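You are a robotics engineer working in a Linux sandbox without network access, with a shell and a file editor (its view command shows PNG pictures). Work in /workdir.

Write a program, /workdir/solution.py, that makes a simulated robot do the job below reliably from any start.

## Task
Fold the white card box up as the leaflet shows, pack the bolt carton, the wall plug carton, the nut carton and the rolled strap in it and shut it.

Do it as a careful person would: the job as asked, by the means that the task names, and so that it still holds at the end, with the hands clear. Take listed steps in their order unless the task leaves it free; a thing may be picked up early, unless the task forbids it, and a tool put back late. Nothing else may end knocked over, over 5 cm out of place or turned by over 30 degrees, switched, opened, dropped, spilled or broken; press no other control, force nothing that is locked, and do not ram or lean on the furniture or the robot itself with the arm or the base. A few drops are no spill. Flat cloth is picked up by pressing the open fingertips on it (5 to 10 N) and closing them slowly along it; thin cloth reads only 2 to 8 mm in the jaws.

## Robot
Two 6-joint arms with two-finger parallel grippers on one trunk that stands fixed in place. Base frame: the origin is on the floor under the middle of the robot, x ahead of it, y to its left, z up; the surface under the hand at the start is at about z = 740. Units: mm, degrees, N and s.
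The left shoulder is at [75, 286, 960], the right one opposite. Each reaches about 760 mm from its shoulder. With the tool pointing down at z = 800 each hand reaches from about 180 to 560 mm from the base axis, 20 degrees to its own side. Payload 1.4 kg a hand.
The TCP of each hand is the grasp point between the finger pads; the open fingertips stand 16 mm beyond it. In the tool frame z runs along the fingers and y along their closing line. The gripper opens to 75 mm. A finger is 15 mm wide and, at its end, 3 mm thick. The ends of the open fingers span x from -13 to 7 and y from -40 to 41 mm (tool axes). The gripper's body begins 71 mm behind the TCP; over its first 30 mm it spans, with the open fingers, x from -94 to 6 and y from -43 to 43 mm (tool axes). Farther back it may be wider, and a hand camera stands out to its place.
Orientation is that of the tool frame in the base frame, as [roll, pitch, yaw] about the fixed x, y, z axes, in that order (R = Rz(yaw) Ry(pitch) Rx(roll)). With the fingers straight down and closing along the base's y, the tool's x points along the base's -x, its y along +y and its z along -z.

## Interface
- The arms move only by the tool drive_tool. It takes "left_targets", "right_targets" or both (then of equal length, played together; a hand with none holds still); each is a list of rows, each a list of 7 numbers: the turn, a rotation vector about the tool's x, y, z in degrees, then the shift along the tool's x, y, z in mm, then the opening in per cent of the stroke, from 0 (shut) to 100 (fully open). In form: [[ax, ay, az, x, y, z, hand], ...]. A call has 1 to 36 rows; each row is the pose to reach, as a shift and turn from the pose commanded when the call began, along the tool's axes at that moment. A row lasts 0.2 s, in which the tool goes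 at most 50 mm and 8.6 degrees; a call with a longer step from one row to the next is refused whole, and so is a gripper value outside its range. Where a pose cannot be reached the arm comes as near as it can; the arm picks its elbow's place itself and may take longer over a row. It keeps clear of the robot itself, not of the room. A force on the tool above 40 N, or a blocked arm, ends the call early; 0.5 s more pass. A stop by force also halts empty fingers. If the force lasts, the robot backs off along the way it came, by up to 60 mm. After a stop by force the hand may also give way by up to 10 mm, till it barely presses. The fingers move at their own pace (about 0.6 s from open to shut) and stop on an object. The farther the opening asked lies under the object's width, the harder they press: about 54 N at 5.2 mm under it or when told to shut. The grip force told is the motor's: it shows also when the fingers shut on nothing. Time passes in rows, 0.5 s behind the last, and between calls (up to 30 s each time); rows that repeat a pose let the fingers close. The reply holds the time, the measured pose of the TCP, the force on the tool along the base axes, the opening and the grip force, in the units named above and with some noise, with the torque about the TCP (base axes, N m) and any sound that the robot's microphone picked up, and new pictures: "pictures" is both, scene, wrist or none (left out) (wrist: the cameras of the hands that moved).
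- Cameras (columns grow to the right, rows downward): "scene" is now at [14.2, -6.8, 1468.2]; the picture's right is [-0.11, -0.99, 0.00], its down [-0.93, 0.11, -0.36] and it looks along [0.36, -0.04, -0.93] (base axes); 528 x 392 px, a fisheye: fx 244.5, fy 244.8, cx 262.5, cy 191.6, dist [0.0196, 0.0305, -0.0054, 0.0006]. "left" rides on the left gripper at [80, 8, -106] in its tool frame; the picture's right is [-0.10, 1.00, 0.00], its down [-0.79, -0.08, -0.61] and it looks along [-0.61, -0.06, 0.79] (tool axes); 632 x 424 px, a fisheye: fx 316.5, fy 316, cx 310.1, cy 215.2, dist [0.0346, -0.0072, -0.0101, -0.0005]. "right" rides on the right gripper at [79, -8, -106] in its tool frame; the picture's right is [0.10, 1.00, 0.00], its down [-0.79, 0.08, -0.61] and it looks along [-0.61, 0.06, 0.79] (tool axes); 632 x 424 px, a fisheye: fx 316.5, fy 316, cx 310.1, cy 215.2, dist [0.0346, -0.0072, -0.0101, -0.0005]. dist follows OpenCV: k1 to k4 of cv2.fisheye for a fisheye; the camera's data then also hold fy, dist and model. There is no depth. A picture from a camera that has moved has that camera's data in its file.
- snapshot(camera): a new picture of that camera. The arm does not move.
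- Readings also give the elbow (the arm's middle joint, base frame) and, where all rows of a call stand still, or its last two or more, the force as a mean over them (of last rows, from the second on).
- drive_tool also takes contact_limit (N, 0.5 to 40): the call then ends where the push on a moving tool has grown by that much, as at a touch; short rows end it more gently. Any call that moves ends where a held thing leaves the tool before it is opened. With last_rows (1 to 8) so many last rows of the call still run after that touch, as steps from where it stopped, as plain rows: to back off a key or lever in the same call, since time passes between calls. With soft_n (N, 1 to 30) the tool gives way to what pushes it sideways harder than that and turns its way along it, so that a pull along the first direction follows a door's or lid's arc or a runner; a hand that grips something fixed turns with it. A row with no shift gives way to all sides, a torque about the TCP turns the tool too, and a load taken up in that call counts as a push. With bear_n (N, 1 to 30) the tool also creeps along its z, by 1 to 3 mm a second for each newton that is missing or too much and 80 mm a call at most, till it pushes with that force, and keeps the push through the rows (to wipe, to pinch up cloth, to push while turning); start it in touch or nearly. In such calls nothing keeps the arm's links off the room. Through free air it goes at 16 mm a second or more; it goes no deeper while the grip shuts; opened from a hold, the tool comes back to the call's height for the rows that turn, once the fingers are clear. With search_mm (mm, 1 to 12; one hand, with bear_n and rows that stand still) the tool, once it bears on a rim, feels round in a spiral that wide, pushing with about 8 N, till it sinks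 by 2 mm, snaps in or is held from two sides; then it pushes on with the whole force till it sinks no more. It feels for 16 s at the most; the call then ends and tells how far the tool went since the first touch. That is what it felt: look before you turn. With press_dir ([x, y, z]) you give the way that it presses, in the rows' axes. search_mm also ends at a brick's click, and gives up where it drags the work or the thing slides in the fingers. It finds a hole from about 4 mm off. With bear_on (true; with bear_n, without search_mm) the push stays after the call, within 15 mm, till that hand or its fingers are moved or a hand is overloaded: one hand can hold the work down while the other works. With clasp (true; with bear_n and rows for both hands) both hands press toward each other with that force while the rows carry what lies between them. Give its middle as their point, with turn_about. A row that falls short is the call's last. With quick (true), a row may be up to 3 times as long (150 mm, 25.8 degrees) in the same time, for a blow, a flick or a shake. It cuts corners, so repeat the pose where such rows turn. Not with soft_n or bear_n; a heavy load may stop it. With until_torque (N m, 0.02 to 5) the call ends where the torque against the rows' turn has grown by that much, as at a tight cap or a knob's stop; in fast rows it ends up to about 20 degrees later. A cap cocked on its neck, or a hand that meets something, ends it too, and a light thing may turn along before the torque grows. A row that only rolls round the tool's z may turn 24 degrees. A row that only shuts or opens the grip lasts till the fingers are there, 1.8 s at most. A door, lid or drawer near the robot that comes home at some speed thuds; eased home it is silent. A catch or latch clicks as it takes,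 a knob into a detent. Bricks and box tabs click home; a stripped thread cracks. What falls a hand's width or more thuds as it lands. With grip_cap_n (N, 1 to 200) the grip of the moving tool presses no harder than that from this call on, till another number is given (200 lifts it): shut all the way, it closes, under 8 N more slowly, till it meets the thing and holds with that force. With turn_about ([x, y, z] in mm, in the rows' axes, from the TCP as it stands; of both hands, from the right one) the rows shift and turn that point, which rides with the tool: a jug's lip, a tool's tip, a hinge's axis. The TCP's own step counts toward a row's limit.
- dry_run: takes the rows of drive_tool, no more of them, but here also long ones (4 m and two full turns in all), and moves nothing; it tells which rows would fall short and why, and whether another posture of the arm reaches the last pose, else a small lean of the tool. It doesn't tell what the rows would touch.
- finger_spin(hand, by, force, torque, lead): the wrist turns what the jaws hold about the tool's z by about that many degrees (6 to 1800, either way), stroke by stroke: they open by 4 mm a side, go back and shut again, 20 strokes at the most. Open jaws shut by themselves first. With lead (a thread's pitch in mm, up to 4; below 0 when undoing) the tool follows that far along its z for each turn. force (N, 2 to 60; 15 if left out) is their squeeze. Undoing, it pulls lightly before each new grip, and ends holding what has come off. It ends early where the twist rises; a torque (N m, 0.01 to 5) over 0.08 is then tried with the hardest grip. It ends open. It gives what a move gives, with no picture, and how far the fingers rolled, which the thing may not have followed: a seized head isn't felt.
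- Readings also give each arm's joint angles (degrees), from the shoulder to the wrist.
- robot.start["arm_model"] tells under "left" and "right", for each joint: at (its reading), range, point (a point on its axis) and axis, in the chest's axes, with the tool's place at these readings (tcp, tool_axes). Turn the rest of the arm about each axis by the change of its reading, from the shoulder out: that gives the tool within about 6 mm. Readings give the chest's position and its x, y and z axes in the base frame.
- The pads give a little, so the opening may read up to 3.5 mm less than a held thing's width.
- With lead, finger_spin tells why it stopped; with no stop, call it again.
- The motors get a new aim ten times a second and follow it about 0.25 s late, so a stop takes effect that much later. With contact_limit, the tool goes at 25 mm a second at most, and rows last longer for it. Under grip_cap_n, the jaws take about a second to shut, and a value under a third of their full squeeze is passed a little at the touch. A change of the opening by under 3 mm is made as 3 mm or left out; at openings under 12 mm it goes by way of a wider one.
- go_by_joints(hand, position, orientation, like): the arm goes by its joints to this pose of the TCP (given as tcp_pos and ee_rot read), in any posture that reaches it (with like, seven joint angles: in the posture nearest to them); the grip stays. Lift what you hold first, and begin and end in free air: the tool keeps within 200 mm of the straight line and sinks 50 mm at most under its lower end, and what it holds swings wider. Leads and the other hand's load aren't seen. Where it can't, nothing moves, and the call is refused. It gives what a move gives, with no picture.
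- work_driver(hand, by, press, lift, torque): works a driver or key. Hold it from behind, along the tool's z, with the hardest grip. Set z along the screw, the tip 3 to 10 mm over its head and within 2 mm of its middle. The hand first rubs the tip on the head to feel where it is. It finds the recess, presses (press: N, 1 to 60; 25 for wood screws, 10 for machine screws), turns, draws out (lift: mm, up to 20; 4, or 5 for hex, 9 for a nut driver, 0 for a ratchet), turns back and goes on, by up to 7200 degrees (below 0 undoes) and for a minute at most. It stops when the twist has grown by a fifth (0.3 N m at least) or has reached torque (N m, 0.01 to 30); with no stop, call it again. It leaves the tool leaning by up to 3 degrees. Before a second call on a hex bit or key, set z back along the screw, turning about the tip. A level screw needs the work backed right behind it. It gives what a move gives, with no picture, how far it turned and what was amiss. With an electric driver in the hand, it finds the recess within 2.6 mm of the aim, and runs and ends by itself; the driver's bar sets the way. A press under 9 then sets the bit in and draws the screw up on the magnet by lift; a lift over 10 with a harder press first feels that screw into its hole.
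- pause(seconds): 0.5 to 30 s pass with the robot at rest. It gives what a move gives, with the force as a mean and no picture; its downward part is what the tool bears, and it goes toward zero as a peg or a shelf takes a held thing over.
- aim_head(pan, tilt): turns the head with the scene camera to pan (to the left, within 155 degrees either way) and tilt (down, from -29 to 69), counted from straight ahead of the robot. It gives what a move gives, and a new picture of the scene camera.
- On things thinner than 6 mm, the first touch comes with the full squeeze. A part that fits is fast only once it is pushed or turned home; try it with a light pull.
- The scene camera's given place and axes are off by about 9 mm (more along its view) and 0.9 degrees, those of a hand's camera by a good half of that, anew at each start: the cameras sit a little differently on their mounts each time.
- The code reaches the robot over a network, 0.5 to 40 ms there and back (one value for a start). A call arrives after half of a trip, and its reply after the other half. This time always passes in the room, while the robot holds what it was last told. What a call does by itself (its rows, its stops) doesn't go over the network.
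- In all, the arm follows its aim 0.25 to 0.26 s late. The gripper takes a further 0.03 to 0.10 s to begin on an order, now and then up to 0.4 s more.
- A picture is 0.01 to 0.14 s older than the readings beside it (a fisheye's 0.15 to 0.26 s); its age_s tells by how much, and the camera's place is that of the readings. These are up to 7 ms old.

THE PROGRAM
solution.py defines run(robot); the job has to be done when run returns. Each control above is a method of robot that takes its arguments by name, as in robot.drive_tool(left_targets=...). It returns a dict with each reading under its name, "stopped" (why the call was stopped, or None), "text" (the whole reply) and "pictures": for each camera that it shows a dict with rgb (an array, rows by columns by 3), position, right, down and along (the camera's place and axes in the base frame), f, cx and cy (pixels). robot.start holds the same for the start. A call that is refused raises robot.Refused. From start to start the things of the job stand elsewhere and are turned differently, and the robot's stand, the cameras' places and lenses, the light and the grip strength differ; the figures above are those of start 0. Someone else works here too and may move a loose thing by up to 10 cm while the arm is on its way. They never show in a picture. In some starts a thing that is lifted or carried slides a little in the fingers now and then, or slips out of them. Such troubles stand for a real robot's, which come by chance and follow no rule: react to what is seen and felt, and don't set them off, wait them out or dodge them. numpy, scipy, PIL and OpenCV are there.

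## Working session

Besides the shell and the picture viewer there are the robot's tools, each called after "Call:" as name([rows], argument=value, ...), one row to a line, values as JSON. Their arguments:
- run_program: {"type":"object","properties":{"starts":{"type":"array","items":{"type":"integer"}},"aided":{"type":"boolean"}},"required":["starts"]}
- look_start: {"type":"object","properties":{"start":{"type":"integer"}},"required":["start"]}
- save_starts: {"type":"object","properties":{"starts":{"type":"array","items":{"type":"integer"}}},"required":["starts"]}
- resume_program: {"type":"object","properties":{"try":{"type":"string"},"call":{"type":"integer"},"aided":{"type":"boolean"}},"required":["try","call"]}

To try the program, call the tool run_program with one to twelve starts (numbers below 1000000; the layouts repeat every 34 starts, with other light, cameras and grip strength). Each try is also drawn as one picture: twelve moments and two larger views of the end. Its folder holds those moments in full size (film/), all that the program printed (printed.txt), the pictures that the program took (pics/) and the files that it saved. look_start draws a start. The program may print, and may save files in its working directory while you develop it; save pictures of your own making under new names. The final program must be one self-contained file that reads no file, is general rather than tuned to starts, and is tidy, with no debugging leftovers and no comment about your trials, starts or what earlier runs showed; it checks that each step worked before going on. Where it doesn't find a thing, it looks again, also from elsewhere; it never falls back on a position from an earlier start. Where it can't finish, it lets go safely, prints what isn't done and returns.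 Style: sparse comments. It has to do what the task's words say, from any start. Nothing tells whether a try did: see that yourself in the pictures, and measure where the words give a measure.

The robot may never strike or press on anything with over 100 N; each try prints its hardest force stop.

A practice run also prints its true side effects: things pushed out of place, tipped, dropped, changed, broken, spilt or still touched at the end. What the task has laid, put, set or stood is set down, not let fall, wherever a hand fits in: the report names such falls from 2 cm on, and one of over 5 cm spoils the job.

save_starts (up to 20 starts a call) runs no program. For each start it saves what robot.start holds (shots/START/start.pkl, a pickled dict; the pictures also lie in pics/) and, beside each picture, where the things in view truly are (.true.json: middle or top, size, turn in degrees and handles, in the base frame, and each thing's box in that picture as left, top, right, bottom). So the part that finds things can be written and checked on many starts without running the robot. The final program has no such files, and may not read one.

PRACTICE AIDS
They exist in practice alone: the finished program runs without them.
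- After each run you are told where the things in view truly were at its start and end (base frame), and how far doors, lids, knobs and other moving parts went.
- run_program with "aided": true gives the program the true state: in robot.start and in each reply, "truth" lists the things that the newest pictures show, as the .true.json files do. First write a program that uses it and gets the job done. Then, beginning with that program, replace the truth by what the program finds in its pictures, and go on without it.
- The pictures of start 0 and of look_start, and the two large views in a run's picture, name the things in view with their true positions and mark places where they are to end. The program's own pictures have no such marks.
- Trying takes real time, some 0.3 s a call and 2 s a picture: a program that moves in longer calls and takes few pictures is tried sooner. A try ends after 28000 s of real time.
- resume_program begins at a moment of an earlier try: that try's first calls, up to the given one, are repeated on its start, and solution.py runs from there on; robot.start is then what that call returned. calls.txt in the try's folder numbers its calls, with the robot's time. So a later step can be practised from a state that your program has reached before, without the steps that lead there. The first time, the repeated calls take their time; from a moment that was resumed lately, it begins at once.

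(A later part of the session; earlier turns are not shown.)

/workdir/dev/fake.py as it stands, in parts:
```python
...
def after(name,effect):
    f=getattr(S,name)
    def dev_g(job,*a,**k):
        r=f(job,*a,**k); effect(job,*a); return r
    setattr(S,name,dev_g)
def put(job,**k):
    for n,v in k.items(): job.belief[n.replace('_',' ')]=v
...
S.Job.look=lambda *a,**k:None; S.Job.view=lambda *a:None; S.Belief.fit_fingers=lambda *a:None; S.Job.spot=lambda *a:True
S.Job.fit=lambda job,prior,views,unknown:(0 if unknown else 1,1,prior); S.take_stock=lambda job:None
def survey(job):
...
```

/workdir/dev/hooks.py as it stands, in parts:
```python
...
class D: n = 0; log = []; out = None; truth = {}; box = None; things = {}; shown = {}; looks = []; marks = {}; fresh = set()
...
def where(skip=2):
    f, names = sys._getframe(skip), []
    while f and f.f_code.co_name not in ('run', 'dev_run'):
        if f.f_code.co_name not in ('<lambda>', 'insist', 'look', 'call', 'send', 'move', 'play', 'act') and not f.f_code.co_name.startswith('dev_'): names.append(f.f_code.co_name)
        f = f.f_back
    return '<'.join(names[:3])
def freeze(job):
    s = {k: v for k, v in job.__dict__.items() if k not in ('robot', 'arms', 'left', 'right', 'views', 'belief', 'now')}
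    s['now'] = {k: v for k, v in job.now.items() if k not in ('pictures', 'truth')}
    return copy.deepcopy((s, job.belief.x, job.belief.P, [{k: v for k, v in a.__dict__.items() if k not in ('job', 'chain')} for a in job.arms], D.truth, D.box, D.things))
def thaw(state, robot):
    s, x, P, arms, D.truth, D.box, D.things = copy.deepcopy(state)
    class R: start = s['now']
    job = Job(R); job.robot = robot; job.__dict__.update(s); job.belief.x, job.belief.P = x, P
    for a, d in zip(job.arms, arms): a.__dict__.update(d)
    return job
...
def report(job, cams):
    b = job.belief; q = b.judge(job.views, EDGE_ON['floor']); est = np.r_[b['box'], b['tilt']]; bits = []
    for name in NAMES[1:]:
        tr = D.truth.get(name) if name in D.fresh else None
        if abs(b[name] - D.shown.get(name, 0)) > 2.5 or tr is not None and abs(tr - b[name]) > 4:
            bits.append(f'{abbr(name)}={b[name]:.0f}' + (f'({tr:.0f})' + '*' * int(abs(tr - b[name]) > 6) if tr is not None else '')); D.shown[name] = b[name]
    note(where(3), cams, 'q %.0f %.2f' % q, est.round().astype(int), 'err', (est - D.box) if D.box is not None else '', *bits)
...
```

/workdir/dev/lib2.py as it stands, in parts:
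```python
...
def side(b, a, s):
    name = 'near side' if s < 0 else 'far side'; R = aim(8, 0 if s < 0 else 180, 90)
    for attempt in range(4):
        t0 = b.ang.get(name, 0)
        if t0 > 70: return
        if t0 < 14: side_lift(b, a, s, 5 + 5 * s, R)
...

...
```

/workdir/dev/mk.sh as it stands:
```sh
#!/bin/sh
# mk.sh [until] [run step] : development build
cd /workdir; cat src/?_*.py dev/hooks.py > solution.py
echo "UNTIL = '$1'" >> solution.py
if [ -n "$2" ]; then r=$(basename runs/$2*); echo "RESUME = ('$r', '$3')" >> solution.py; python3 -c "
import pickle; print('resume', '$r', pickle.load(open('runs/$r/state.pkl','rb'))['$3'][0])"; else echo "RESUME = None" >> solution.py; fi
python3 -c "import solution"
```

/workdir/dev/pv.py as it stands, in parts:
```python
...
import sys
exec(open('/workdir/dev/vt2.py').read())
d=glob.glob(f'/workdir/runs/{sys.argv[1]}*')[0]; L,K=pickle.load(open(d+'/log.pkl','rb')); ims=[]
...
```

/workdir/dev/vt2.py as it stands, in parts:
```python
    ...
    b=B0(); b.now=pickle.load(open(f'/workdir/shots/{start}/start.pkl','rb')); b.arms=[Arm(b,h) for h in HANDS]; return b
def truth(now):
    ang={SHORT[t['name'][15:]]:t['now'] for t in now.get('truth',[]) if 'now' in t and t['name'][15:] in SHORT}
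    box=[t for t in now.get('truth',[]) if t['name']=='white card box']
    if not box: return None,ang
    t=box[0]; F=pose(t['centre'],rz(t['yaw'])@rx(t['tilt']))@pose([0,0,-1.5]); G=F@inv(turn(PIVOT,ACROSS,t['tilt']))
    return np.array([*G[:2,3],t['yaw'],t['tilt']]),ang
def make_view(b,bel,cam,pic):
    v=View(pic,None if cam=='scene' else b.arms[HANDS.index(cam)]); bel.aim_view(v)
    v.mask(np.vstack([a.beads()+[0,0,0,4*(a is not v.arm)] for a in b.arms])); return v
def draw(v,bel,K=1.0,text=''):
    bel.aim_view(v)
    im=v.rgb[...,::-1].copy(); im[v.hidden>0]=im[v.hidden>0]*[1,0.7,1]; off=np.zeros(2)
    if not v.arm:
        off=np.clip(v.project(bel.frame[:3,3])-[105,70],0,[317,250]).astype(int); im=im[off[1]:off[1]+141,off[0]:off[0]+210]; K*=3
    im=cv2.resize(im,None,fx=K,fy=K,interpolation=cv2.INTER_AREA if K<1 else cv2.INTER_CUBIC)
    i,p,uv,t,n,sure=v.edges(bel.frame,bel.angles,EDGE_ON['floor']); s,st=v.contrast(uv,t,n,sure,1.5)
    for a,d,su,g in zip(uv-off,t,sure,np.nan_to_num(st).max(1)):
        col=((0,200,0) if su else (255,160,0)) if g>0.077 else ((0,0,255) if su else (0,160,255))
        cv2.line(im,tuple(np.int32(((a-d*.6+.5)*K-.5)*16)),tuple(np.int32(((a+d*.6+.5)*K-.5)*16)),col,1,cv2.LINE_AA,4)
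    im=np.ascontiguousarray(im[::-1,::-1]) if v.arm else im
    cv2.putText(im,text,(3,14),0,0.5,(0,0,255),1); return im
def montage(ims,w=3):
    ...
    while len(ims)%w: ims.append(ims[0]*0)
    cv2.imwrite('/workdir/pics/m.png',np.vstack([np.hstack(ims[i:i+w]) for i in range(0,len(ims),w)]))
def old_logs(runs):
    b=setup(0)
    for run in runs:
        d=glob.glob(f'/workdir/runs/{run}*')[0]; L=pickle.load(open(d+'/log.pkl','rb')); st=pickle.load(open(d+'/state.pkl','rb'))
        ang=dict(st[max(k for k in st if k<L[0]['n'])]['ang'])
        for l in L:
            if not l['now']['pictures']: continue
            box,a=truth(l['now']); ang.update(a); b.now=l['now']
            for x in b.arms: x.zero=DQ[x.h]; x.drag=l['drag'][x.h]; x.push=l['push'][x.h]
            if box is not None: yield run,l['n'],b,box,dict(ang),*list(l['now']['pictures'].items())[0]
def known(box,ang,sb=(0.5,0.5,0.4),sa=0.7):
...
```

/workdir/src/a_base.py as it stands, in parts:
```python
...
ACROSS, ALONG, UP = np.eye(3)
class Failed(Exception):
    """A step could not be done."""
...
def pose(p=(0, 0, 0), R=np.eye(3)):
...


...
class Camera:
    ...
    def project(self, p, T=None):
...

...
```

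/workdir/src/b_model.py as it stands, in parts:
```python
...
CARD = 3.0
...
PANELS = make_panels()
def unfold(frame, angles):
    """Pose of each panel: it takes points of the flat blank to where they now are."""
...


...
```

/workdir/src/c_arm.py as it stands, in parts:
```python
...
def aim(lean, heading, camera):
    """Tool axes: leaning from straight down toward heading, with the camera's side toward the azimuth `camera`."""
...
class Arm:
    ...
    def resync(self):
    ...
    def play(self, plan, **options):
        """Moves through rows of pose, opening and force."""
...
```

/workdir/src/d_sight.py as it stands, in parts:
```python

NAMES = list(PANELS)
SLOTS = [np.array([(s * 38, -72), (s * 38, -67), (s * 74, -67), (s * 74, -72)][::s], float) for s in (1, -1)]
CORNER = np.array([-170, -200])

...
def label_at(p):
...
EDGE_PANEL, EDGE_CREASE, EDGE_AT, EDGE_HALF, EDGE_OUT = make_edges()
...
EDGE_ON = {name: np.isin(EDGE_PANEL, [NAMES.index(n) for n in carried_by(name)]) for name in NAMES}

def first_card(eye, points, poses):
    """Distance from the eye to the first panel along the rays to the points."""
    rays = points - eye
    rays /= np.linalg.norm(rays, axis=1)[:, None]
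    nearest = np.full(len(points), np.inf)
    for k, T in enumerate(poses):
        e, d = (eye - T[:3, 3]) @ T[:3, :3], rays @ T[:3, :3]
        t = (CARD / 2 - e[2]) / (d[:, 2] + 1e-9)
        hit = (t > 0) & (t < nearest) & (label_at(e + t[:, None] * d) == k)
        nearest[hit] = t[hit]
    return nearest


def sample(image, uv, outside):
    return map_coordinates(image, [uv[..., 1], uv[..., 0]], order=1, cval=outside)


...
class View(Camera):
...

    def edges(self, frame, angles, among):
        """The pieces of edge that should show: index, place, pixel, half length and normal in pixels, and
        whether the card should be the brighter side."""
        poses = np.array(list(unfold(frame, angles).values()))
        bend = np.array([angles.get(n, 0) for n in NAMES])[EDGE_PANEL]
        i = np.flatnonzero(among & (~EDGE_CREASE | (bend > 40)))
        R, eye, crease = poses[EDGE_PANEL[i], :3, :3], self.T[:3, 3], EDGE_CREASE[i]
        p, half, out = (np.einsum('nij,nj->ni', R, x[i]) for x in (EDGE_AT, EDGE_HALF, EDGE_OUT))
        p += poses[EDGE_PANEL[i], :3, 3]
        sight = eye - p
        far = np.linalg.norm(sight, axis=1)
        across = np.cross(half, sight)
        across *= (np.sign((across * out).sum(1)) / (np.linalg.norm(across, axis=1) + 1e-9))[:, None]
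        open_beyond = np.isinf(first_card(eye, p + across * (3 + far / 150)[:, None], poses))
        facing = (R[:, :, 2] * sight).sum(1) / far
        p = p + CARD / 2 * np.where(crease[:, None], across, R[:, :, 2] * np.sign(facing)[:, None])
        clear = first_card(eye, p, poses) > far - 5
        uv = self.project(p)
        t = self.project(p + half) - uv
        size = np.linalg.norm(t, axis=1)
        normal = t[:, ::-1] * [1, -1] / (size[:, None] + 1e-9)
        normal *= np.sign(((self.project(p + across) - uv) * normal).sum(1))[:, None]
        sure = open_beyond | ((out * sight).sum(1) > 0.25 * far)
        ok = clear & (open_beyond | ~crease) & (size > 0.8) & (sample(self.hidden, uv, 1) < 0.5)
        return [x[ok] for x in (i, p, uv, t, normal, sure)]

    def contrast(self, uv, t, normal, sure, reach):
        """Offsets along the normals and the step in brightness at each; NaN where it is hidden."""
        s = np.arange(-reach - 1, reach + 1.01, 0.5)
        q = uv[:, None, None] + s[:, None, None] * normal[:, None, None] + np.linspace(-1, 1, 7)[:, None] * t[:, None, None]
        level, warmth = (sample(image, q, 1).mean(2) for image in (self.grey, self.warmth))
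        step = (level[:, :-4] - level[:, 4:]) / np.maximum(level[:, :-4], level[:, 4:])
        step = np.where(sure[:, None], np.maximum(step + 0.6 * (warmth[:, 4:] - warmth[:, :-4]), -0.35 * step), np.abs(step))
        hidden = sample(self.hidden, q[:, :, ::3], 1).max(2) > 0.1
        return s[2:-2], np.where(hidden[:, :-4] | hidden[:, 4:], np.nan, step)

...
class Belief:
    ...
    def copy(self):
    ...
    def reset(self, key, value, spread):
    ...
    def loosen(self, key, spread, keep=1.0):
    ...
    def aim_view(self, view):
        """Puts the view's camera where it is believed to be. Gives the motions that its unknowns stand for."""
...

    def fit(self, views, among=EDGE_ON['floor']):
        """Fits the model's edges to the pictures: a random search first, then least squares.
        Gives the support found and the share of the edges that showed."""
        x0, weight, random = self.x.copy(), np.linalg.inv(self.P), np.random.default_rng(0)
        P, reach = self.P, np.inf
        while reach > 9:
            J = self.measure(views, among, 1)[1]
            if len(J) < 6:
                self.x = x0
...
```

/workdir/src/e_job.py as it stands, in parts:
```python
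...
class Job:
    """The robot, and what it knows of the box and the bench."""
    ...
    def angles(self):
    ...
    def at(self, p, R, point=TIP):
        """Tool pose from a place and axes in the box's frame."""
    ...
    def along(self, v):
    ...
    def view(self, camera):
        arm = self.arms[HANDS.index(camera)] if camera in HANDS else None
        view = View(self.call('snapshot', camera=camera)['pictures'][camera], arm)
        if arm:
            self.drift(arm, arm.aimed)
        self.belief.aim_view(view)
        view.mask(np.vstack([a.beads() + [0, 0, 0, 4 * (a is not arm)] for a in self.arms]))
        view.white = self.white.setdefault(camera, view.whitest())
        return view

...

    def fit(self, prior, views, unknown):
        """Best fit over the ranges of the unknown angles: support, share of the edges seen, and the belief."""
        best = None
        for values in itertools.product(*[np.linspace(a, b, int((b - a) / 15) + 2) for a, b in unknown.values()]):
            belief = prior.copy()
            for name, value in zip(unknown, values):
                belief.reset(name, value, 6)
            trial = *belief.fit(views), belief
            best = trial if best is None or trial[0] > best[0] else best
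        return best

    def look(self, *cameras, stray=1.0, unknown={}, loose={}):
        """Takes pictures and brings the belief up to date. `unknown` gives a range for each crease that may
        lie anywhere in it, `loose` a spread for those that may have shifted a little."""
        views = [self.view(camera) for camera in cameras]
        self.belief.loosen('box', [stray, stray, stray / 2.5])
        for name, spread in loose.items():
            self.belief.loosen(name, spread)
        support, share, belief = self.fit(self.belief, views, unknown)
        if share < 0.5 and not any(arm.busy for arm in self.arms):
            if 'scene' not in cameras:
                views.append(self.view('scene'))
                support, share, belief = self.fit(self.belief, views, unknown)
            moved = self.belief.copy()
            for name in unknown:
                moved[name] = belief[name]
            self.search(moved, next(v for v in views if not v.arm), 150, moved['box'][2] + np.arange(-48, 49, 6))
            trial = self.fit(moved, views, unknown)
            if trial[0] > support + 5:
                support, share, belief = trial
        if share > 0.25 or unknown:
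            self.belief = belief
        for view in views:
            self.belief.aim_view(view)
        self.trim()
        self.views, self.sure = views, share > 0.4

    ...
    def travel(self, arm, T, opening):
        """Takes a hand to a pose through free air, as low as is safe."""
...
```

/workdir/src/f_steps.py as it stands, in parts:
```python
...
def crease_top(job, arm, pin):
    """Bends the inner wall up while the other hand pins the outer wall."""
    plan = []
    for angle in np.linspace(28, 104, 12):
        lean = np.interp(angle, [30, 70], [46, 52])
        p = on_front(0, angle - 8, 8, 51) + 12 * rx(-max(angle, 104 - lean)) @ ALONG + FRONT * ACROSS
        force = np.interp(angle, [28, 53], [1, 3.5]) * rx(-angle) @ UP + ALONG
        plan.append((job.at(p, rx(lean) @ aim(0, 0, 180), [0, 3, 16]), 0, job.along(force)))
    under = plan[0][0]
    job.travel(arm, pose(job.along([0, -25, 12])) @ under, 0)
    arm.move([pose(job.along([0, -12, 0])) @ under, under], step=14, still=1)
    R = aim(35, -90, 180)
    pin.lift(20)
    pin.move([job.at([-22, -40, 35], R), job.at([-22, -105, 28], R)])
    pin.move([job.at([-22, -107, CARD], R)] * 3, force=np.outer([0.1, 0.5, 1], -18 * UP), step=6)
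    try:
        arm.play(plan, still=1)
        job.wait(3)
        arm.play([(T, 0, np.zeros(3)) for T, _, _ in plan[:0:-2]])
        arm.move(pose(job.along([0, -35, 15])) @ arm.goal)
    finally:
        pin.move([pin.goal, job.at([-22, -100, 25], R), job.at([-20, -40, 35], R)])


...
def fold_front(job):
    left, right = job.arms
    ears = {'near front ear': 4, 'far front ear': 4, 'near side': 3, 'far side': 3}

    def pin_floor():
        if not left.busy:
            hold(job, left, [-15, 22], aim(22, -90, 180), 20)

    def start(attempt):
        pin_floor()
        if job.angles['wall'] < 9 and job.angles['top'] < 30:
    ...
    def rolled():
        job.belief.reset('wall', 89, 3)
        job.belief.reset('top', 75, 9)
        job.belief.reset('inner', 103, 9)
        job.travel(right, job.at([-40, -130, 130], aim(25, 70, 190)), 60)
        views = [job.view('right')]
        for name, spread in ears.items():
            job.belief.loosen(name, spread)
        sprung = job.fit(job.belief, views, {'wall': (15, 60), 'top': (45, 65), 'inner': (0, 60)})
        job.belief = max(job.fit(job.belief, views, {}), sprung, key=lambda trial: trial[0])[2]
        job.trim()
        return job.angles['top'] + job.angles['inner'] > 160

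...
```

View /workdir/pics/m.png

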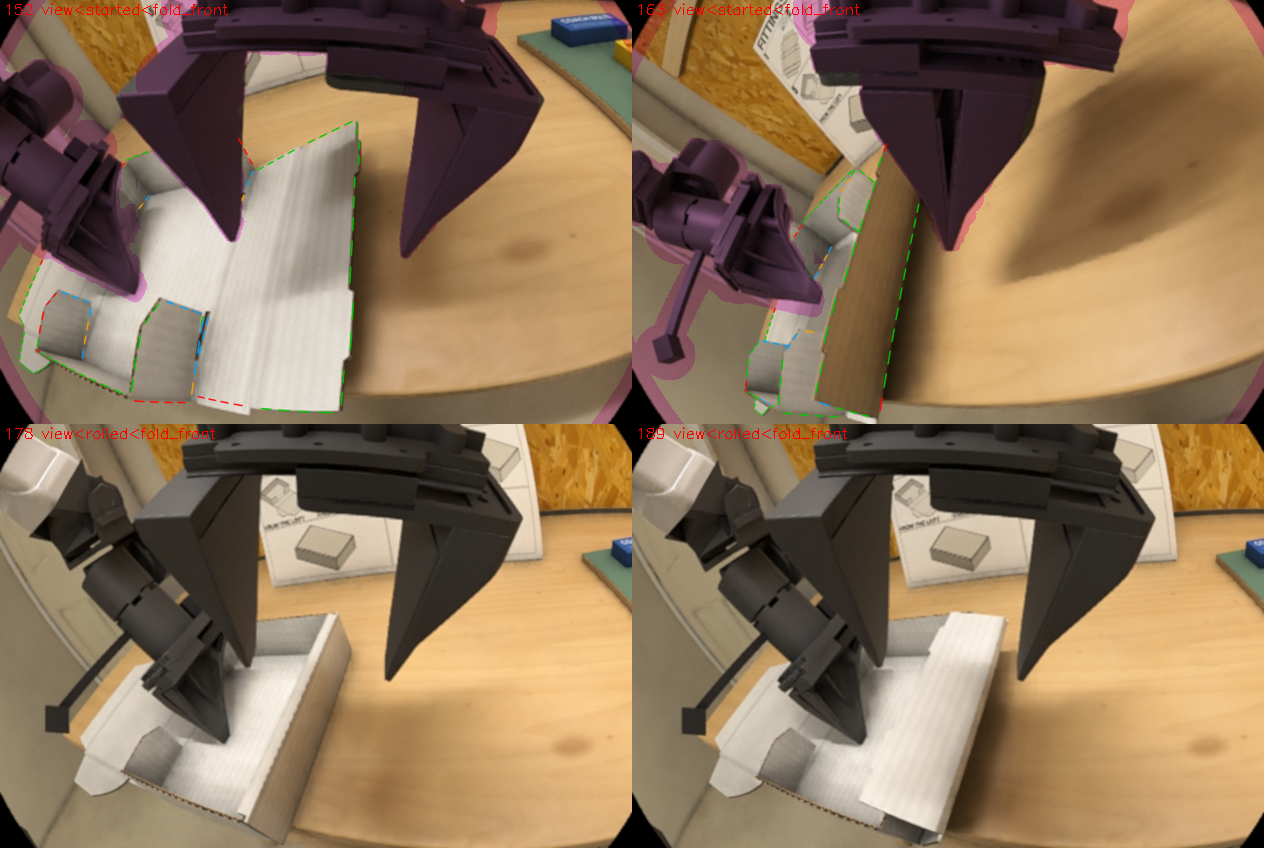

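```bash
cd /workdir && cat > dev/off.py <<'E'
"""offline replay helpers for the new logs"""
import sys,glob,pickle,time,numpy as np
sys.path.insert(0,'/workdir')
exec(''.join(open(f).read() for f in sorted(glob.glob('/workdir/src/?_*.py')))+open('/workdir/dev/hooks.py').read())
_v=open('/workdir/dev/vt2.py').read(); exec(_v[_v.index('def truth'):_v.index('def make_view')]+_v[_v.index('def draw'):_v.index('def old_logs')])
D.out=sys.stdout
def load(run):
    return pickle.load(open(glob.glob(f'/workdir/runs/{run}*')[0]+'/log.pkl','rb'))
class Replay:
    """serves logged pictures from call n on"""
    class Refused(Exception): pass
    def __init__(s,L,n): s.L=[l for l in L if l['n']>n]
    def snapshot(s,camera):
        for l in s.L:
            if l['name']!='snapshot': break
            if camera in l['now']['pictures']: return {**l['now'],'text':''}
        raise Failed('no such picture')
def job_at(L,K,n):
    """job as of just before the picture of call n"""
    k=next((k for k in K if k['n0']<n<=k['n']),None)
    if k: job=thaw(k['state'],Replay(L,k['n0'])); D.n=k['n0']; return job,k
    k=[k for k in K if k['n']<n][-1]; job=thaw(k['after'],Replay(L,n-1)); D.n=n-1
    for l in L:
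        if k['n']<l['n']<n: job.now.update(l['now']); last=l
    for a in job.arms:
        if not last['push'][a.h].any(): a.resync()
    return job,None
E
cat > /tmp/t.py <<'E'
exec(open('/workdir/dev/off.py').read())
L,K=load('056'); ims=[]
for n in (178,189):
    job,_=job_at(L,K,n)
    job.belief.reset('wall', 89, 3); job.belief.reset('top', 75, 9); job.belief.reset('inner', 103, 9)
    views=[job.view('right')]
    for name in ('near front ear','far front ear','near side','far side'): job.belief.loosen(name,3.5)
    for u in ({},{'wall': (15, 60), 'top': (45, 65), 'inner': (0, 60)}):
        t=time.time(); q,sh,b=job.fit(job.belief,views,u); print(n,round(q),round(sh,2),np.array([b[k] for k in ('wall','top','inner')]),b['box']-D.box[:3],time.time()-t); ims.append(draw(views[0],b))
montage(ims,2)
E
python3 /tmp/t.py
```

```text
178 12 0.23 [ 88.2  80.2 108.6] [-4.4  2.  -0.2] 0.08477020263671875
178 14 0.26 [61.7 65.8 49. ] [-4.5  2.  -0.2] 7.647397041320801
189 20 0.36 [ 87.9  81.  108.5] [-4.2  2.3 -0. ] 0.07954955101013184
189 33 0.57 [52.1 52.2 61.1] [-4.4  2.5 -0.1] 7.568110704421997
```

View /workdir/pics/m.png

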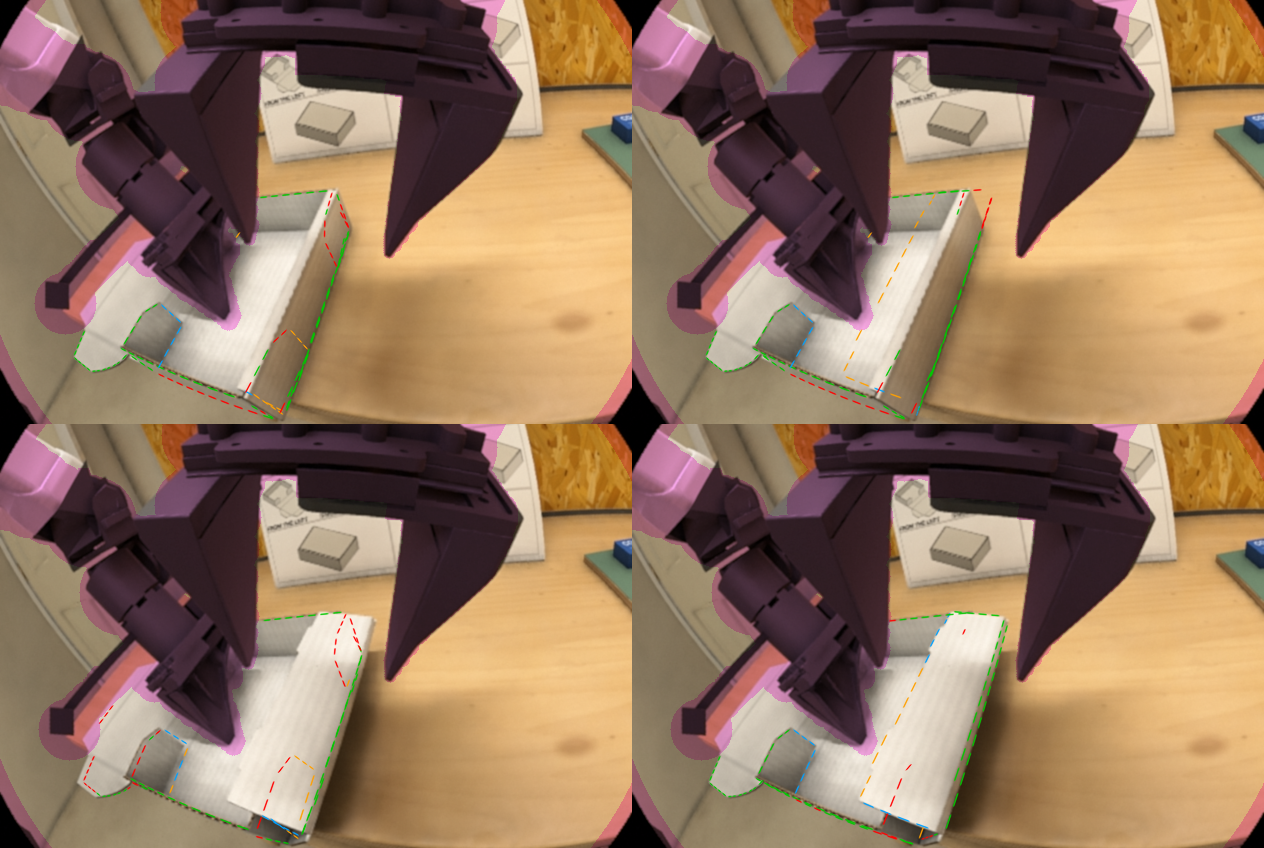

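```bash
cd /workdir && cat dev/t_v3.py; ls runs | tail -22 | tr '\n' ' '
```

```text
exec(open('/workdir/dev/vt2.py').read())
rng=np.random.default_rng(1); ims=[]; SB=np.array([6,6,3.]); out=[]
for run,n,b,box,ang,cam,pic in old_logs(sys.argv[1].split(',')):
    bel=known(box,ang); v=make_view(b,bel,cam,pic); t=time.time(); q=bel.fit([v]); t=time.time()-t
    if cam=='scene': continue
    tip=lambda e: apply(inv(e.frame)@v.arm.chain.fk(v.bare+e[cam+' zero']+e[cam+' slack'])[0],TIP)
    errs=[]
    for k in range(3):
        e=known(box+np.r_[rng.normal(size=3)*SB,0],{k:x+(x>5)*rng.normal()*3 for k,x in ang.items()},SB,0.7)
        for kk,x in ang.items():
            if x>5: e.loosen(kk,3)
        e.fit([v]); errs.append(np.linalg.norm(tip(e)-tip(bel)))
    out.append(errs)
    if max(errs)>3 or q[1]<0.45:
        print(run,n,cam[0],'q %.0f %.2f'%q,'slack',bel[cam+' slack'],'err',np.array(errs),'t %.2f'%t); ims.append(draw(v,bel,0.6,f'{run}:{n}'))
out=np.array(out); print(len(out),np.percentile(out,[50,75,90,97]))
montage(ims[:16],4)
035_start0 036_start0 037_start0 038_start0 039_start0 040_start0 041_start0 042_start0 043_start0 044_start0 045_start0 046_start0 047_start0 048_start0 049_start0 050_start0 051_start0 052_start0 053_start0 054_start0 055_start0 056_start0 
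```

```bash
cd /workdir && cp -r src /tmp/src_old && ls runs/0[45]*/log.pkl | tr '\n' ' ' && cat > /tmp/t.py <<'E'
exec(open('/workdir/dev/vt2.py').read())
import collections
def first2(eye, points, poses, skip=None):
    rays = points - eye
    rays /= np.linalg.norm(rays, axis=1)[:, None]
    nearest, which = np.full(len(points), np.inf), np.full(len(points), -1)
    for k, T in enumerate(poses):
        e, d = (eye - T[:3, 3]) @ T[:3, :3], rays @ T[:3, :3]
        t = (CARD / 2 - e[2]) / (d[:, 2] + 1e-9)
        hit = (t > 0) & (t < nearest) & (label_at(e + t[:, None] * d) == k)
        nearest[hit], which[hit] = t[hit], k
    return nearest, which
PAR=np.array([NAMES.index(PANELS[n][0] or n) for n in NAMES])
S=collections.defaultdict(list); cnt=0
runs=[r.split('/')[1][:3] for r in sorted(glob.glob('runs/0[45]*/log.pkl')) if r.split('/')[1][:3]<'055']
for run,n,b,box,ang,cam,pic in old_logs(runs):
    if cam=='scene': continue
    bel=known(box,ang); v=make_view(b,bel,cam,pic); bel.fit([v]); bel.aim_view(v); cnt+=1
    poses=np.array(list(unfold(bel.frame,bel.angles).values())); bend=np.array([bel.angles.get(n,0) for n in NAMES])[EDGE_PANEL]
    i=np.flatnonzero(~EDGE_CREASE|(bend>25)); k=EDGE_PANEL[i]; R=poses[k,:3,:3]; eye=v.T[:3,3]; cr=EDGE_CREASE[i]
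    p,half,out=(np.einsum('nij,nj->ni',R,x[i]) for x in (EDGE_AT,EDGE_HALF,EDGE_OUT)); p+=poses[k,:3,3]
    sight=eye-p; far=np.linalg.norm(sight,axis=1); across=np.cross(half,sight); across*=(np.sign((across*out).sum(1))/(np.linalg.norm(across,axis=1)+1e-9))[:,None]
    _,kb=first2(eye,p+across*(3+far/150)[:,None],poses); N=poses[:,:3,2]; side=np.sign(((eye-poses[:,:3,3])*N).sum(1)); N=N*side[:,None]
    both=cr&(side[k]==side[PAR[k]])
    p=p+1.5*np.where(both[:,None],(N[k]+N[PAR[k]])/np.maximum(1+(N[k]*N[PAR[k]]).sum(1),.5)[:,None],np.where(cr[:,None],across,N[k]))
    _,ko=first2(eye,p-across*(2+far/300)[:,None],poses); uv=v.project(p); t=v.project(p+half)-uv; size=np.linalg.norm(t,axis=1)
    normal=t[:,::-1]*[1,-1]/(size[:,None]+1e-9); normal*=np.sign(((v.project(p+across)-uv)*normal).sum(1))[:,None]
    ok=(ko==k)&(size>2)&(sample(v.hidden,uv,1)<.5)
    s=np.array([-4,4.])[None]*np.clip(200/far,.6,1.5)[:,None]; q=uv[:,None,None]+s[:,:,None,None]*normal[:,None,None]+np.linspace(-1,1,5)[:,None]*t[:,None,None]
    lv=sample(v.grey,q,1).mean(2); step=(lv[:,0]-lv[:,1])/lv.max(1); ok&=sample(v.hidden,q,1).max((1,2))<.1
    for j in np.flatnonzero(ok):
        kind=('concave' if side[k[j]]>0 else 'convex') if both[j] else ('sil' if cr[j] else 'cut')
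        S[kind,'bench' if kb[j]<0 else 'card',round((N[k[j],2]-(N[kb[j],2] if kb[j]>=0 else 0))*2.5)/2.5].append(step[j])
print(cnt)
for k in sorted(S):
    if len(S[k])>25: print(k,len(S[k]),np.round(np.percentile(S[k],[10,25,50,75,90])*100).astype(int))
E
python3 /tmp/t.py
```

```text
runs/040_start0/log.pkl runs/041_start0/log.pkl runs/042_start0/log.pkl runs/043_start0/log.pkl runs/044_start0/log.pkl runs/045_start0/log.pkl runs/046_start0/log.pkl runs/047_start0/log.pkl runs/048_start0/log.pkl runs/049_start0/log.pkl runs/050_start0/log.pkl runs/051_start0/log.pkl runs/052_start0/log.pkl runs/053_start0/log.pkl runs/054_start0/log.pkl runs/055_start0/log.pkl runs/056_start0/log.pkl 186
('concave', 'card', -1.2) 69 [-39 -34  -8  11  39]
('concave', 'card', -0.8) 693 [-43 -35 -30  -8  11]
('concave', 'card', -0.4) 438 [-39 -28 -17 -11  -5]
('concave', 'card', 0.0) 378 [-36 -11  -3   9  33]
('concave', 'card', 0.4) 49 [-55 -37 -28   7  27]
('concave', 'card', 0.8) 117 [-49  -8  16  29  39]
('convex', 'bench', 0.0) 206 [-36 -27  -8   4  19]
('convex', 'bench', 0.4) 110 [ 0 17 25 32 39]
('convex', 'bench', 0.8) 40 [ 3 16 28 40 44]
('convex', 'card', -1.2) 56 [-48 -42 -28 -12  -1]
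('convex', 'card', -0.8) 178 [-50 -45 -40 -35  -9]
('convex', 'card', 0.0) 110 [-55 -12  -6  -2   2]
('convex', 'card', 0.8) 133 [17 33 47 55 58]
('convex', 'card', 1.2) 181 [ 4 18 43 52 59]
('cut', 'bench', -0.8) 72 [-40 -28  -4  13  31]
('cut', 'bench', -0.4) 143 [-34 -27 -17  -4   2]
('cut', 'bench', 0.0) 1482 [-32  -8  12  30  41]
('cut', 'bench', 0.4) 143 [-17  18  36  56  70]
('cut', 'bench', 0.8) 1317 [ 1 29 42 50 69]
('cut', 'card', -1.2) 501 [-44 -34 -18  -4  16]
('cut', 'card', -0.8) 1031 [-45 -35 -25  -8  20]
('cut', 'card', -0.4) 215 [-43 -31 -19  16  65]
('cut', 'card', 0.0) 608 [-41 -10  12  24  46]
('cut', 'card', 0.4) 92 [-22   1  25  31  38]
('cut', 'card', 0.8) 279 [-3 14 29 44 70]
('cut', 'card', 1.2) 117 [-47   9  31  47  62]
('sil', 'bench', -0.8) 34 [12 44 48 52 67]
('sil', 'bench', -0.4) 107 [-4 21 32 37 45]
('sil', 'bench', 0.0) 961 [-20  -5  10  29  46]
('sil', 'bench', 0.4) 64 [-30 -17   2  23  63]
('sil', 'bench', 0.8) 620 [16 32 40 45 58]
```

```bash
cd /workdir && python3 dev/t_v3.py 044,046,048,050,052,054 | tail -1; python3 - <<'E'
s=open('src/d_sight.py').read()
a=s.index('def first_card'); b=s.index('def sample')
s=s[:a]+'''def first_card(eye, points, poses, *skip):
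    """The first panel along each ray from the eye through the points (-1 for none), and how far off it is."""
    rays = points - eye
    rays /= np.linalg.norm(rays, axis=1)[:, None]
    first, nearest = np.full(len(points), -1), np.full(len(points), np.inf)
    for k, T in enumerate(poses):
        e, d = (eye - T[:3, 3]) @ T[:3, :3], rays @ T[:3, :3]
        t = (CARD / 2 - e[2]) / (d[:, 2] + 1e-9)
        hit = (t > 0) & (t < nearest) & (label_at(e + t[:, None] * d) == k)
        for panels in skip:
            hit &= panels != k
        first[hit], nearest[hit] = k, t[hit]
    return first, nearest


def tucked_away(angles):
    """Marks the panels that lie out of sight between or behind others."""
    names = []
    if angles['wall'] > 75 and angles['top'] + angles['inner'] > 160:
        names += ['near front ear', 'far front ear']
    if angles['back'] > 75 and angles['lid'] > 80:
        names += ['near wing', 'far wing', 'near back ear', 'far back ear', 'flap', 'inner']
    return np.isin(NAMES, names)


'''+s[b:]
a=s.index('    def edges(self'); b=s.index('    def contrast(')
s=s[:a]+'''    def edges(self, frame, angles):
        """The pieces of edge that should show: index, place, pixel, half length and normal in pixels, and
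        whether it is known that the normal points to the darker side."""
        poses, eye = np.array(list(unfold(frame, angles).values())), self.T[:3, 3]
        bend = np.array([angles.get(n, 0) for n in NAMES])[EDGE_PANEL]
        i = np.flatnonzero((~EDGE_CREASE | (bend > 30)) & ~tucked_away(angles)[EDGE_PANEL])
        own, crease = EDGE_PANEL[i], EDGE_CREASE[i]
        joined = np.where(crease, PARENT[own], own)
        p, half, out = (np.einsum('nij,nj->ni', poses[own, :3, :3], x[i]) for x in (EDGE_AT, EDGE_HALF, EDGE_OUT))
        p += poses[own, :3, 3]
        far = np.linalg.norm(eye - p, axis=1)
        across = np.cross(half, eye - p)
        across *= (np.sign((across * out).sum(1)) / (np.linalg.norm(across, axis=1) + 1e-9))[:, None]
        beyond = first_card(eye, p + across * (3 + far / 150)[:, None], poses)[0]
        # Faces are the brighter the more they look upward, and a cut edge is dark.
        side = np.sign(((eye - poses[:, :3, 3]) * poses[:, :3, 2]).sum(1))
        face = poses[:, :3, 2] * side[:, None]
        lighter = np.where(beyond < 0, 1, face[own, 2] - face[beyond, 2])
        cut = ~crease & ((out * (eye - p)).sum(1) > 0.25 * far)
        sure, sign = cut | (np.abs(lighter) > 0.45), np.where(lighter < -0.45, -1, 1)
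        corner = (face[own] + face[joined]) / np.maximum(1 + (face[own] * face[joined]).sum(1), 0.5)[:, None]
        p = p + CARD / 2 * np.where((side[own] == side[joined])[:, None], corner * np.where(cut, sign, 1)[:, None], across)
        clear = first_card(eye, p, poses, own, joined)[1] > far - 3
        uv = self.project(p)
        t = self.project(p + half) - uv
        size = np.linalg.norm(t, axis=1)
        normal = t[:, ::-1] * [1, -1] / (size[:, None] + 1e-9)
        normal *= (sign * np.sign(((self.project(p + across) - uv) * normal).sum(1)))[:, None]
        ok = clear & (sure | ~crease) & (size > 0.8) & (sample(self.hidden, uv, 1) < 0.5)
        return [x[ok] for x in (i, p, uv, t, normal, sure)]

'''+s[b:]
s=s.replace("NAMES = list(PANELS)\n","NAMES = list(PANELS)\nPARENT = np.array([NAMES.index(PANELS[name][0] or name) for name in NAMES])\n")
s=s.replace(", among=EDGE_ON['floor']","").replace(", among","")
open('src/d_sight.py','w').write(s)
for f in ('dev/vt2.py','dev/hooks.py'):
    t=open(f).read().replace(",EDGE_ON['floor']","").replace(", EDGE_ON['floor']",""); open(f,'w').write(t)
t=open('dev/vt2.py').read().replace("bel.aim_view(v)\n    im=","bel.aim_view(v)\n    im="); open('dev/vt2.py','w').write(t)
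E
python3 dev/t_v3.py 044,046,048,050,052,054 | tail -12; cat > /tmp/t.py <<'E'
exec(open('/workdir/dev/off.py').read())
L,K=load('056'); ims=[]
for n in (178,189):
    job,_=job_at(L,K,n)
    job.belief.reset('wall', 89, 3); job.belief.reset('top', 75, 9); job.belief.reset('inner', 103, 9)
    views=[job.view('right')]
    for name in ('near front ear','far front ear','near side','far side'): job.belief.loosen(name,3.5)
    for u in ({},{'wall': (45, 55), 'top': (45, 55), 'inner': (50, 64)}):
        t=time.time(); q,sh,b=job.fit(job.belief,views,u); print(n,round(q),round(sh,2),np.array([b[k] for k in ('wall','top','inner')]),b['box']-D.box[:3],time.time()-t); ims.append(draw(views[0],b))
montage(ims,2)
E
python3 /tmp/t.py
```

```text
81 [ 3.7  6.3 12.3 20. ]
054 341 r q 11 0.38 slack [ 0.  -0.1 -0.1 -0.1 -0.2  0.2] err [8.9 5.9 6.2] t 0.07
054 343 r q 22 0.56 slack [ 0.  -0.1 -0.1 -0.1 -0.2  0.4] err [7.4 1.2 3.4] t 0.07
054 345 r q 15 0.44 slack [ 0.  -0.1 -0.1 -0.  -0.4  0.4] err [13.7 10.  16.1] t 0.07
054 347 r q 20 0.57 slack [ 0.  -0.1 -0.1 -0.2 -0.4  0.2] err [ 9.3 14.7  0.7] t 0.07
054 349 r q 14 0.56 slack [-0.  -0.1 -0.1  0.1 -0.1  0.1] err [1.7 1.2 5.4] t 0.07
054 351 r q 11 0.90 slack [-0.1 -0.   0.1  0.4  0.2 -0.1] err [ 1.2 16.5 10.3] t 0.06
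054 353 l q 12 0.60 slack [ 0.1 -0.1 -0.1 -0.2 -0.9  0.1] err [ 7.7 13.3  6. ] t 0.06
054 355 l q 20 0.80 slack [ 0.  -0.2 -0.1  0.2 -0.6  0.3] err [ 2.6 13.6  7.4] t 0.06
054 356 r q 18 0.99 slack [-0.  -0.1 -0.1 -0.3 -0.   0.2] err [4.2 7.5 1.7] t 0.06
054 358 l q 19 0.81 slack [ 0.1 -0.2 -0.1  0.2 -0.7  0.3] err [1.7 4.2 1.2] t 0.06
054 359 r q 18 0.96 slack [-0.  -0.  -0.1 -0.3  0.   0.1] err [3.2 1.8 1.4] t 0.06
81 [ 3.4  6.6 12.5 18.7]
178 28 0.43 [ 87.3  76.6 112.5] [-4.3  2.2 -0.2] 0.0870516300201416
178 15 0.26 [57.3 53.2 63.3] [-4.   1.6  0. ] 0.7195603847503662
189 27 0.47 [ 85.6  81.3 108.8] [-3.5  1.9  0.4] 0.08266377449035645
189 41 0.63 [52.6 47.7 63.8] [-4.4  2.5 -0. ] 0.7032148838043213
```

View /workdir/pics/m.png

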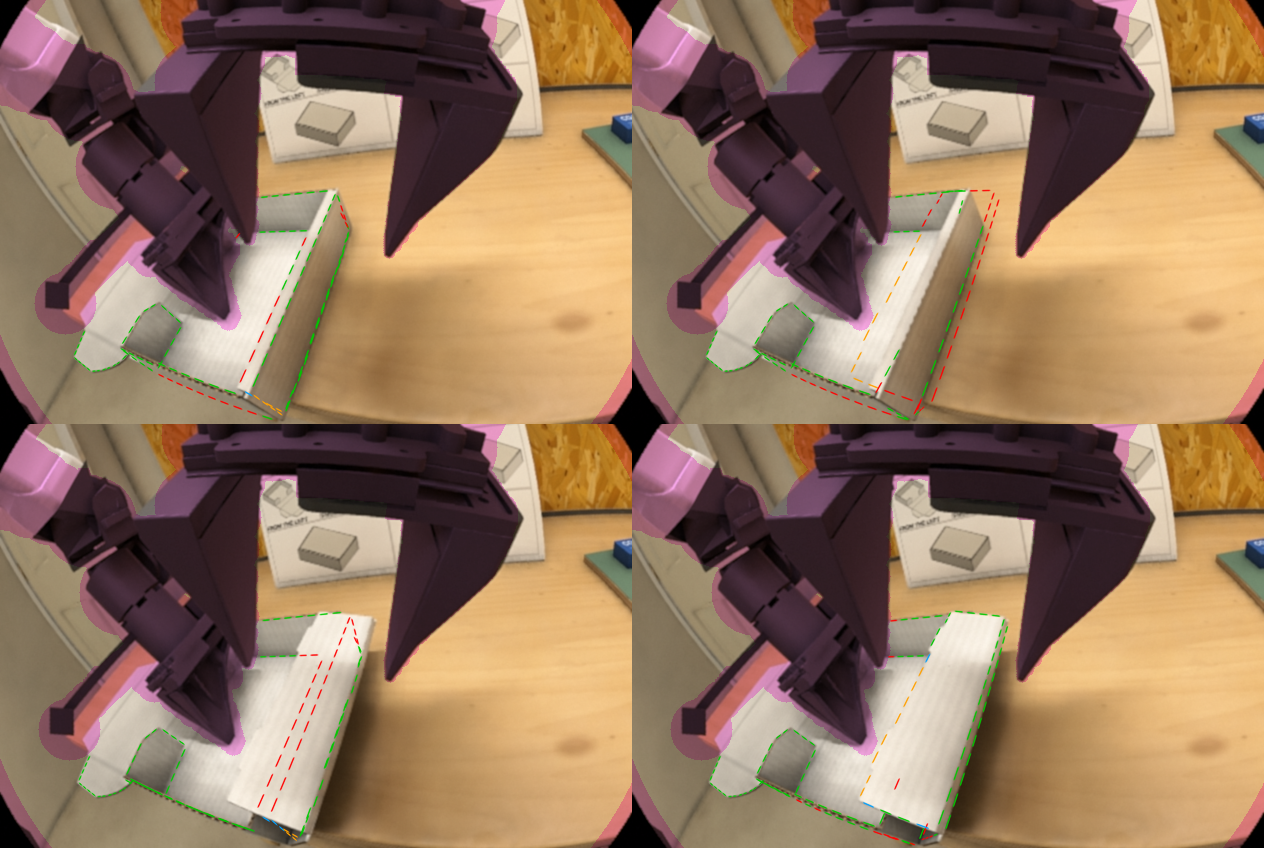

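```bash
cd /workdir && python3 dev/lg.py 056 191 211 r wall,top,inner | grep -E "snap|gap (8|9|1[0-9])" ; python3 - <<'E'
def sub(f,a,b,n=1):
    s=open(f).read(); assert s.count(a)>=1,(f,a); assert n==0 or s.count(a)==n,(s.count(a),a); open(f,'w').write(s.replace(a,b))
open('/workdir/dev/sub.py','w').write('''def sub(f,a,b,n=1):
    f={k[0]:'/workdir/src/'+k for k in __import__('os').listdir('/workdir/src')}.get(f,f)
    s=open(f).read(); assert s.count(a)>=1,(f,a); assert n==0 or s.count(a)==n,(s.count(a),a); open(f,'w').write(s.replace(a,b))
def cut(f,a,b,new):
    f={k[0]:'/workdir/src/'+k for k in __import__('os').listdir('/workdir/src')}.get(f,f)
    s=open(f).read(); assert s.count(a)==1,(s.count(a),a); i=s.index(a); j=s.index(b,i+1); open(f,'w').write(s[:i]+new+s[j:])
''')
exec(open('/workdir/dev/sub.py').read())
cut('e',"    def fit(self, prior","    def look(",'''    def fit(self, prior, views, cases):
        """Best fit over the ranges of the unknown angles: support, share of the edges seen, and the belief."""
        best = None
        for case in cases:
            for values in itertools.product(*[np.linspace(a, b, int((b - a + 14) / 15) + 1) for a, b in case.values()]):
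                belief = prior.copy()
                for name, value in zip(case, values):
                    belief.reset(name, value, 6)
                trial = *belief.fit(views), belief
                best = trial if best is None or trial[0] > best[0] else best
        return best

''')
sub('e','''        """Takes pictures and brings the belief up to date. `unknown` gives a range for each crease that may
        lie anywhere in it, `loose` a spread for those that may have shifted a little."""
        views = [self.view(camera) for camera in cameras]
''','''        """Takes pictures and brings the belief up to date. `unknown` gives a range for each crease that may
        lie anywhere in it, or a list of such cases; `loose` a spread for those that may have shifted a little."""
        views = [self.view(camera) for camera in cameras]
        cases = unknown if isinstance(unknown, list) else [unknown]
''')
sub('e',"views, unknown)","views, cases)",0)
sub('e',"            for name in unknown:\n","            for name in cases[0]:\n")
cut('f',"        job.belief.reset('wall', 89, 3)","        return job.angles['top'] + job.angles['inner'] > 160",'''        sprung = {'wall': (10, 55), 'top': (50, 50), 'inner': (0, 60)}
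        job.belief['wall'] = 89
        job.travel(right, job.at([-40, -130, 130], aim(25, 70, 190)), 60)
        job.look('right', unknown=[{'wall': (89, 89), 'top': (72, 72), 'inner': (106, 106)}, sprung], loose=sides)
''')
sub('f',"    ears = {'near front ear': 4, 'far front ear': 4, 'near side': 3, 'far side': 3}","    sides = {'near side': 3, 'far side': 3}")
sub('dev/fake.py',"S.Job.fit=lambda job,prior,views,unknown:(0 if unknown else 1,1,prior); ","after('roll_front',lambda j,*_: put(j,top=72,inner=106)); ")
E
sh dev/mk.sh "" 056 fold_front
```

```text
192 drive roll_front<roll<fold_front r: at[-10 -71 41] err[1 2 20] F[-11 -5 22] gap 19.8
193 drive roll_front<roll<fold_front r: at[-10 -74 41] err[1 -1 20] F[-11 -4 22] gap 14.0
194 drive roll_front<roll<fold_front r: at[-9 -75 42] err[1 -2 17] F[-8 -0 16] gap 8.4
195 drive roll_front<roll<fold_front r: at[-9 -75 42] err[1 -2 17] F[-7 -1 15] gap 8.4
196 drive grip<roll_front<roll r: at[-8 -73 32] err[3 -0 8] F[-2 -2 1] gap 14.2
200 snaps view<rolled<fold_front right top=48 inner=65 wall=52
203 drive roll_front<roll<fold_front r: at[-10 -71 41] err[1 2 19] F[-10 -3 22] gap 19.2
204 drive roll_front<roll<fold_front r: at[-10 -74 41] err[1 -1 19] F[-11 -4 22] gap 14.0
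205 drive roll_front<roll<fold_front r: at[-9 -75 40] err[2 -2 16] F[-9 -6 14] gap 8.4
206 drive roll_front<roll<fold_front r: at[-9 -75 40] err[2 -2 16] F[-10 -6 13] gap 8.2
207 drive grip<roll_front<roll r: at[-9 -72 31] err[2 0 7] F[-1 -3 -0] gap 13.2
211 snaps view<rolled<fold_front right inner=108 wall=90 top=70
resume 056_start0 142
```

```bash
cd /workdir && python3 - <<'E'
exec(open('/workdir/dev/sub.py').read())
sub('f',"""    arm.play(plan, still=1)
    # The tabs""","""    # The fingers stay a little open until they are down, or they would seize the wall too high.
    slack = [max(0, 24 - gap) * (k > len(plan) - 6) for k, (_, gap, _) in enumerate(plan)]
    arm.play([(pose(job.along(s / 2 * ALONG)) @ T, gap + s, F) for (T, gap, F), s in zip(plan, slack)], still=3)
    # The tabs""")
E
sh dev/mk.sh "" 056 fold_front
```

```text
resume 056_start0 142
```

Call:
resume_program(try="056_start0", call=142, aided=true)

```text
start 0: the program ran to its end; ended at 436 s after 71 calls; force stops 0; side effects: none; picture: runs/057_start0/film.png
truly, at the start (base frame, mm): white card box middle [452.0, 74.0, 741.0], turned -4.0 degrees; bolt carton middle [624.0, -226.0, 763.0], turned -79.0 degrees; white card box inside top [453.0, 76.0, 743.0], turned -4.0 degrees; wall plug carton middle [557.0, -260.0, 763.0], turned -79.0 degrees; nut carton middle [476.0, -225.0, 763.0], turned -79.0 degrees; rolled strap middle [431.0, -311.0, 763.0], turned -79.0 degrees; white card box left side middle [325.0, 84.0, 741.0], turned to 0.0 degrees (shut 90.0, open 0.0); white card box left front ear middle [318.0, -19.0, 741.0], turned to -0.0 degrees (shut 90.0, open 0.0); white card box left back ear middle [332.0, 186.0, 741.0], turned to 0.0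 degrees (shut 90.0, open 0.0); wax tin middle [420.0, -415.0, 761.0], turned -90.0 degrees; white card box inner wall middle [441.0, -88.0, 741.0], turned to -0.0 degrees (shut 90.0, open 0.0); fittings board middle [522.0, -247.0, 746.0], turned -79.0 degrees; white card box wall top middle [443.0, -58.0, 741.0], turned to -0.0 degrees (shut 90.0, open 0.0); white card box front wall middle [445.0, -29.0, 741.0], turned to -0.0 degrees (shut 90.0, open 0.0); wax pad middle [380.0, -488.0, 750.0], turned -90.0 degrees; white card box back wall middle [460.0, 178.0, 741.0], turned to -0.0 degrees (shut 90.0, open 0.0)
truly, at the end (base frame, mm): white card box middle [391.0, 243.0, 741.0], turned -1.0 degrees; bolt carton middle [624.0, -226.0, 763.0], turned -79.0 degrees; white card box inside top [391.0, 244.0, 743.0], turned -1.0 degrees; wall plug carton middle [557.0, -260.0, 763.0], turned -79.0 degrees; nut carton middle [476.0, -225.0, 763.0], turned -79.0 degrees; rolled strap middle [431.0, -311.0, 763.0], turned -79.0 degrees; white card box left lid wing middle [277.0, 449.0, 742.0], turned to 0.0 degrees (shut 90.0, open 0.0); wax pad middle [380.0, -488.0, 750.0], turned -90.0 degrees; white card box lid flap middle [395.0, 537.0, 742.0], turned to 0.0 degrees (shut 90.0, open 0.0); white card box lid middle [394.0, 444.0, 742.0], turned to -0.0 degrees (shut 90.0, open 0.0); wax tin lid middle [420.0, -560.0, 746.0], turned -90.0 degrees; wax tin middle [420.0, -415.0, 761.0], turned -90.0 degrees; white card box left back ear middle [319.0, 318.0, 769.0], turned to 88.6 degrees (shut 90.0, open 0.0); white card box back wall middle [392.0, 346.0, 742.0], turned to 0.0 degrees (shut 90.0, open 0.0); white card box right lid wing middle [511.0, 445.0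, 742.0], turned to 0.1 degrees (shut 90.0, open 0.0); white card box right back ear middle [465.0, 316.0, 769.0], turned to 87.6 degrees (shut 90.0, open 0.0)
truly, parts that move: white card box left side turns from 90 (shut) to 0 (open) degrees: 0 at the start, 0 to 137 on the way, 88.3 at the end; white card box left front ear turns from 90 (shut) to 0 (open) degrees: -0 at the start, -5 to 151.5 on the way, 89.6 at the end; white card box left back ear turns from 90 (shut) to 0 (open) degrees: 0 at the start, -4.9 to 152.7 on the way, 88.6 at the end; white card box inner wall turns from 90 (shut) to 0 (open) degrees: -0 at the start, -0.1 to 109.8 on the way, 106.3 at the end; white card box wall top turns from 90 (shut) to 0 (open) degrees: -0 at the start, -0.3 to 97.1 on the way, 70.2 at the end; white card box front wall turns from 90 (shut) to 0 (open) degrees: -0 at the start, -4 to 89.9 on the way, 89.6 at the end; white card box back wall turns from 90 (shut) to 0 (open) degrees: -0 at the start, -1.3 to 0.3 on the way, 0 at the end; white card box left lid wing turns from 90 (shut) to 0 (open) degrees: 0 at the start, 0 to 0 on the way, 0 at the end
FAILED in fold_front Failed('the tabs have not clicked home')
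```

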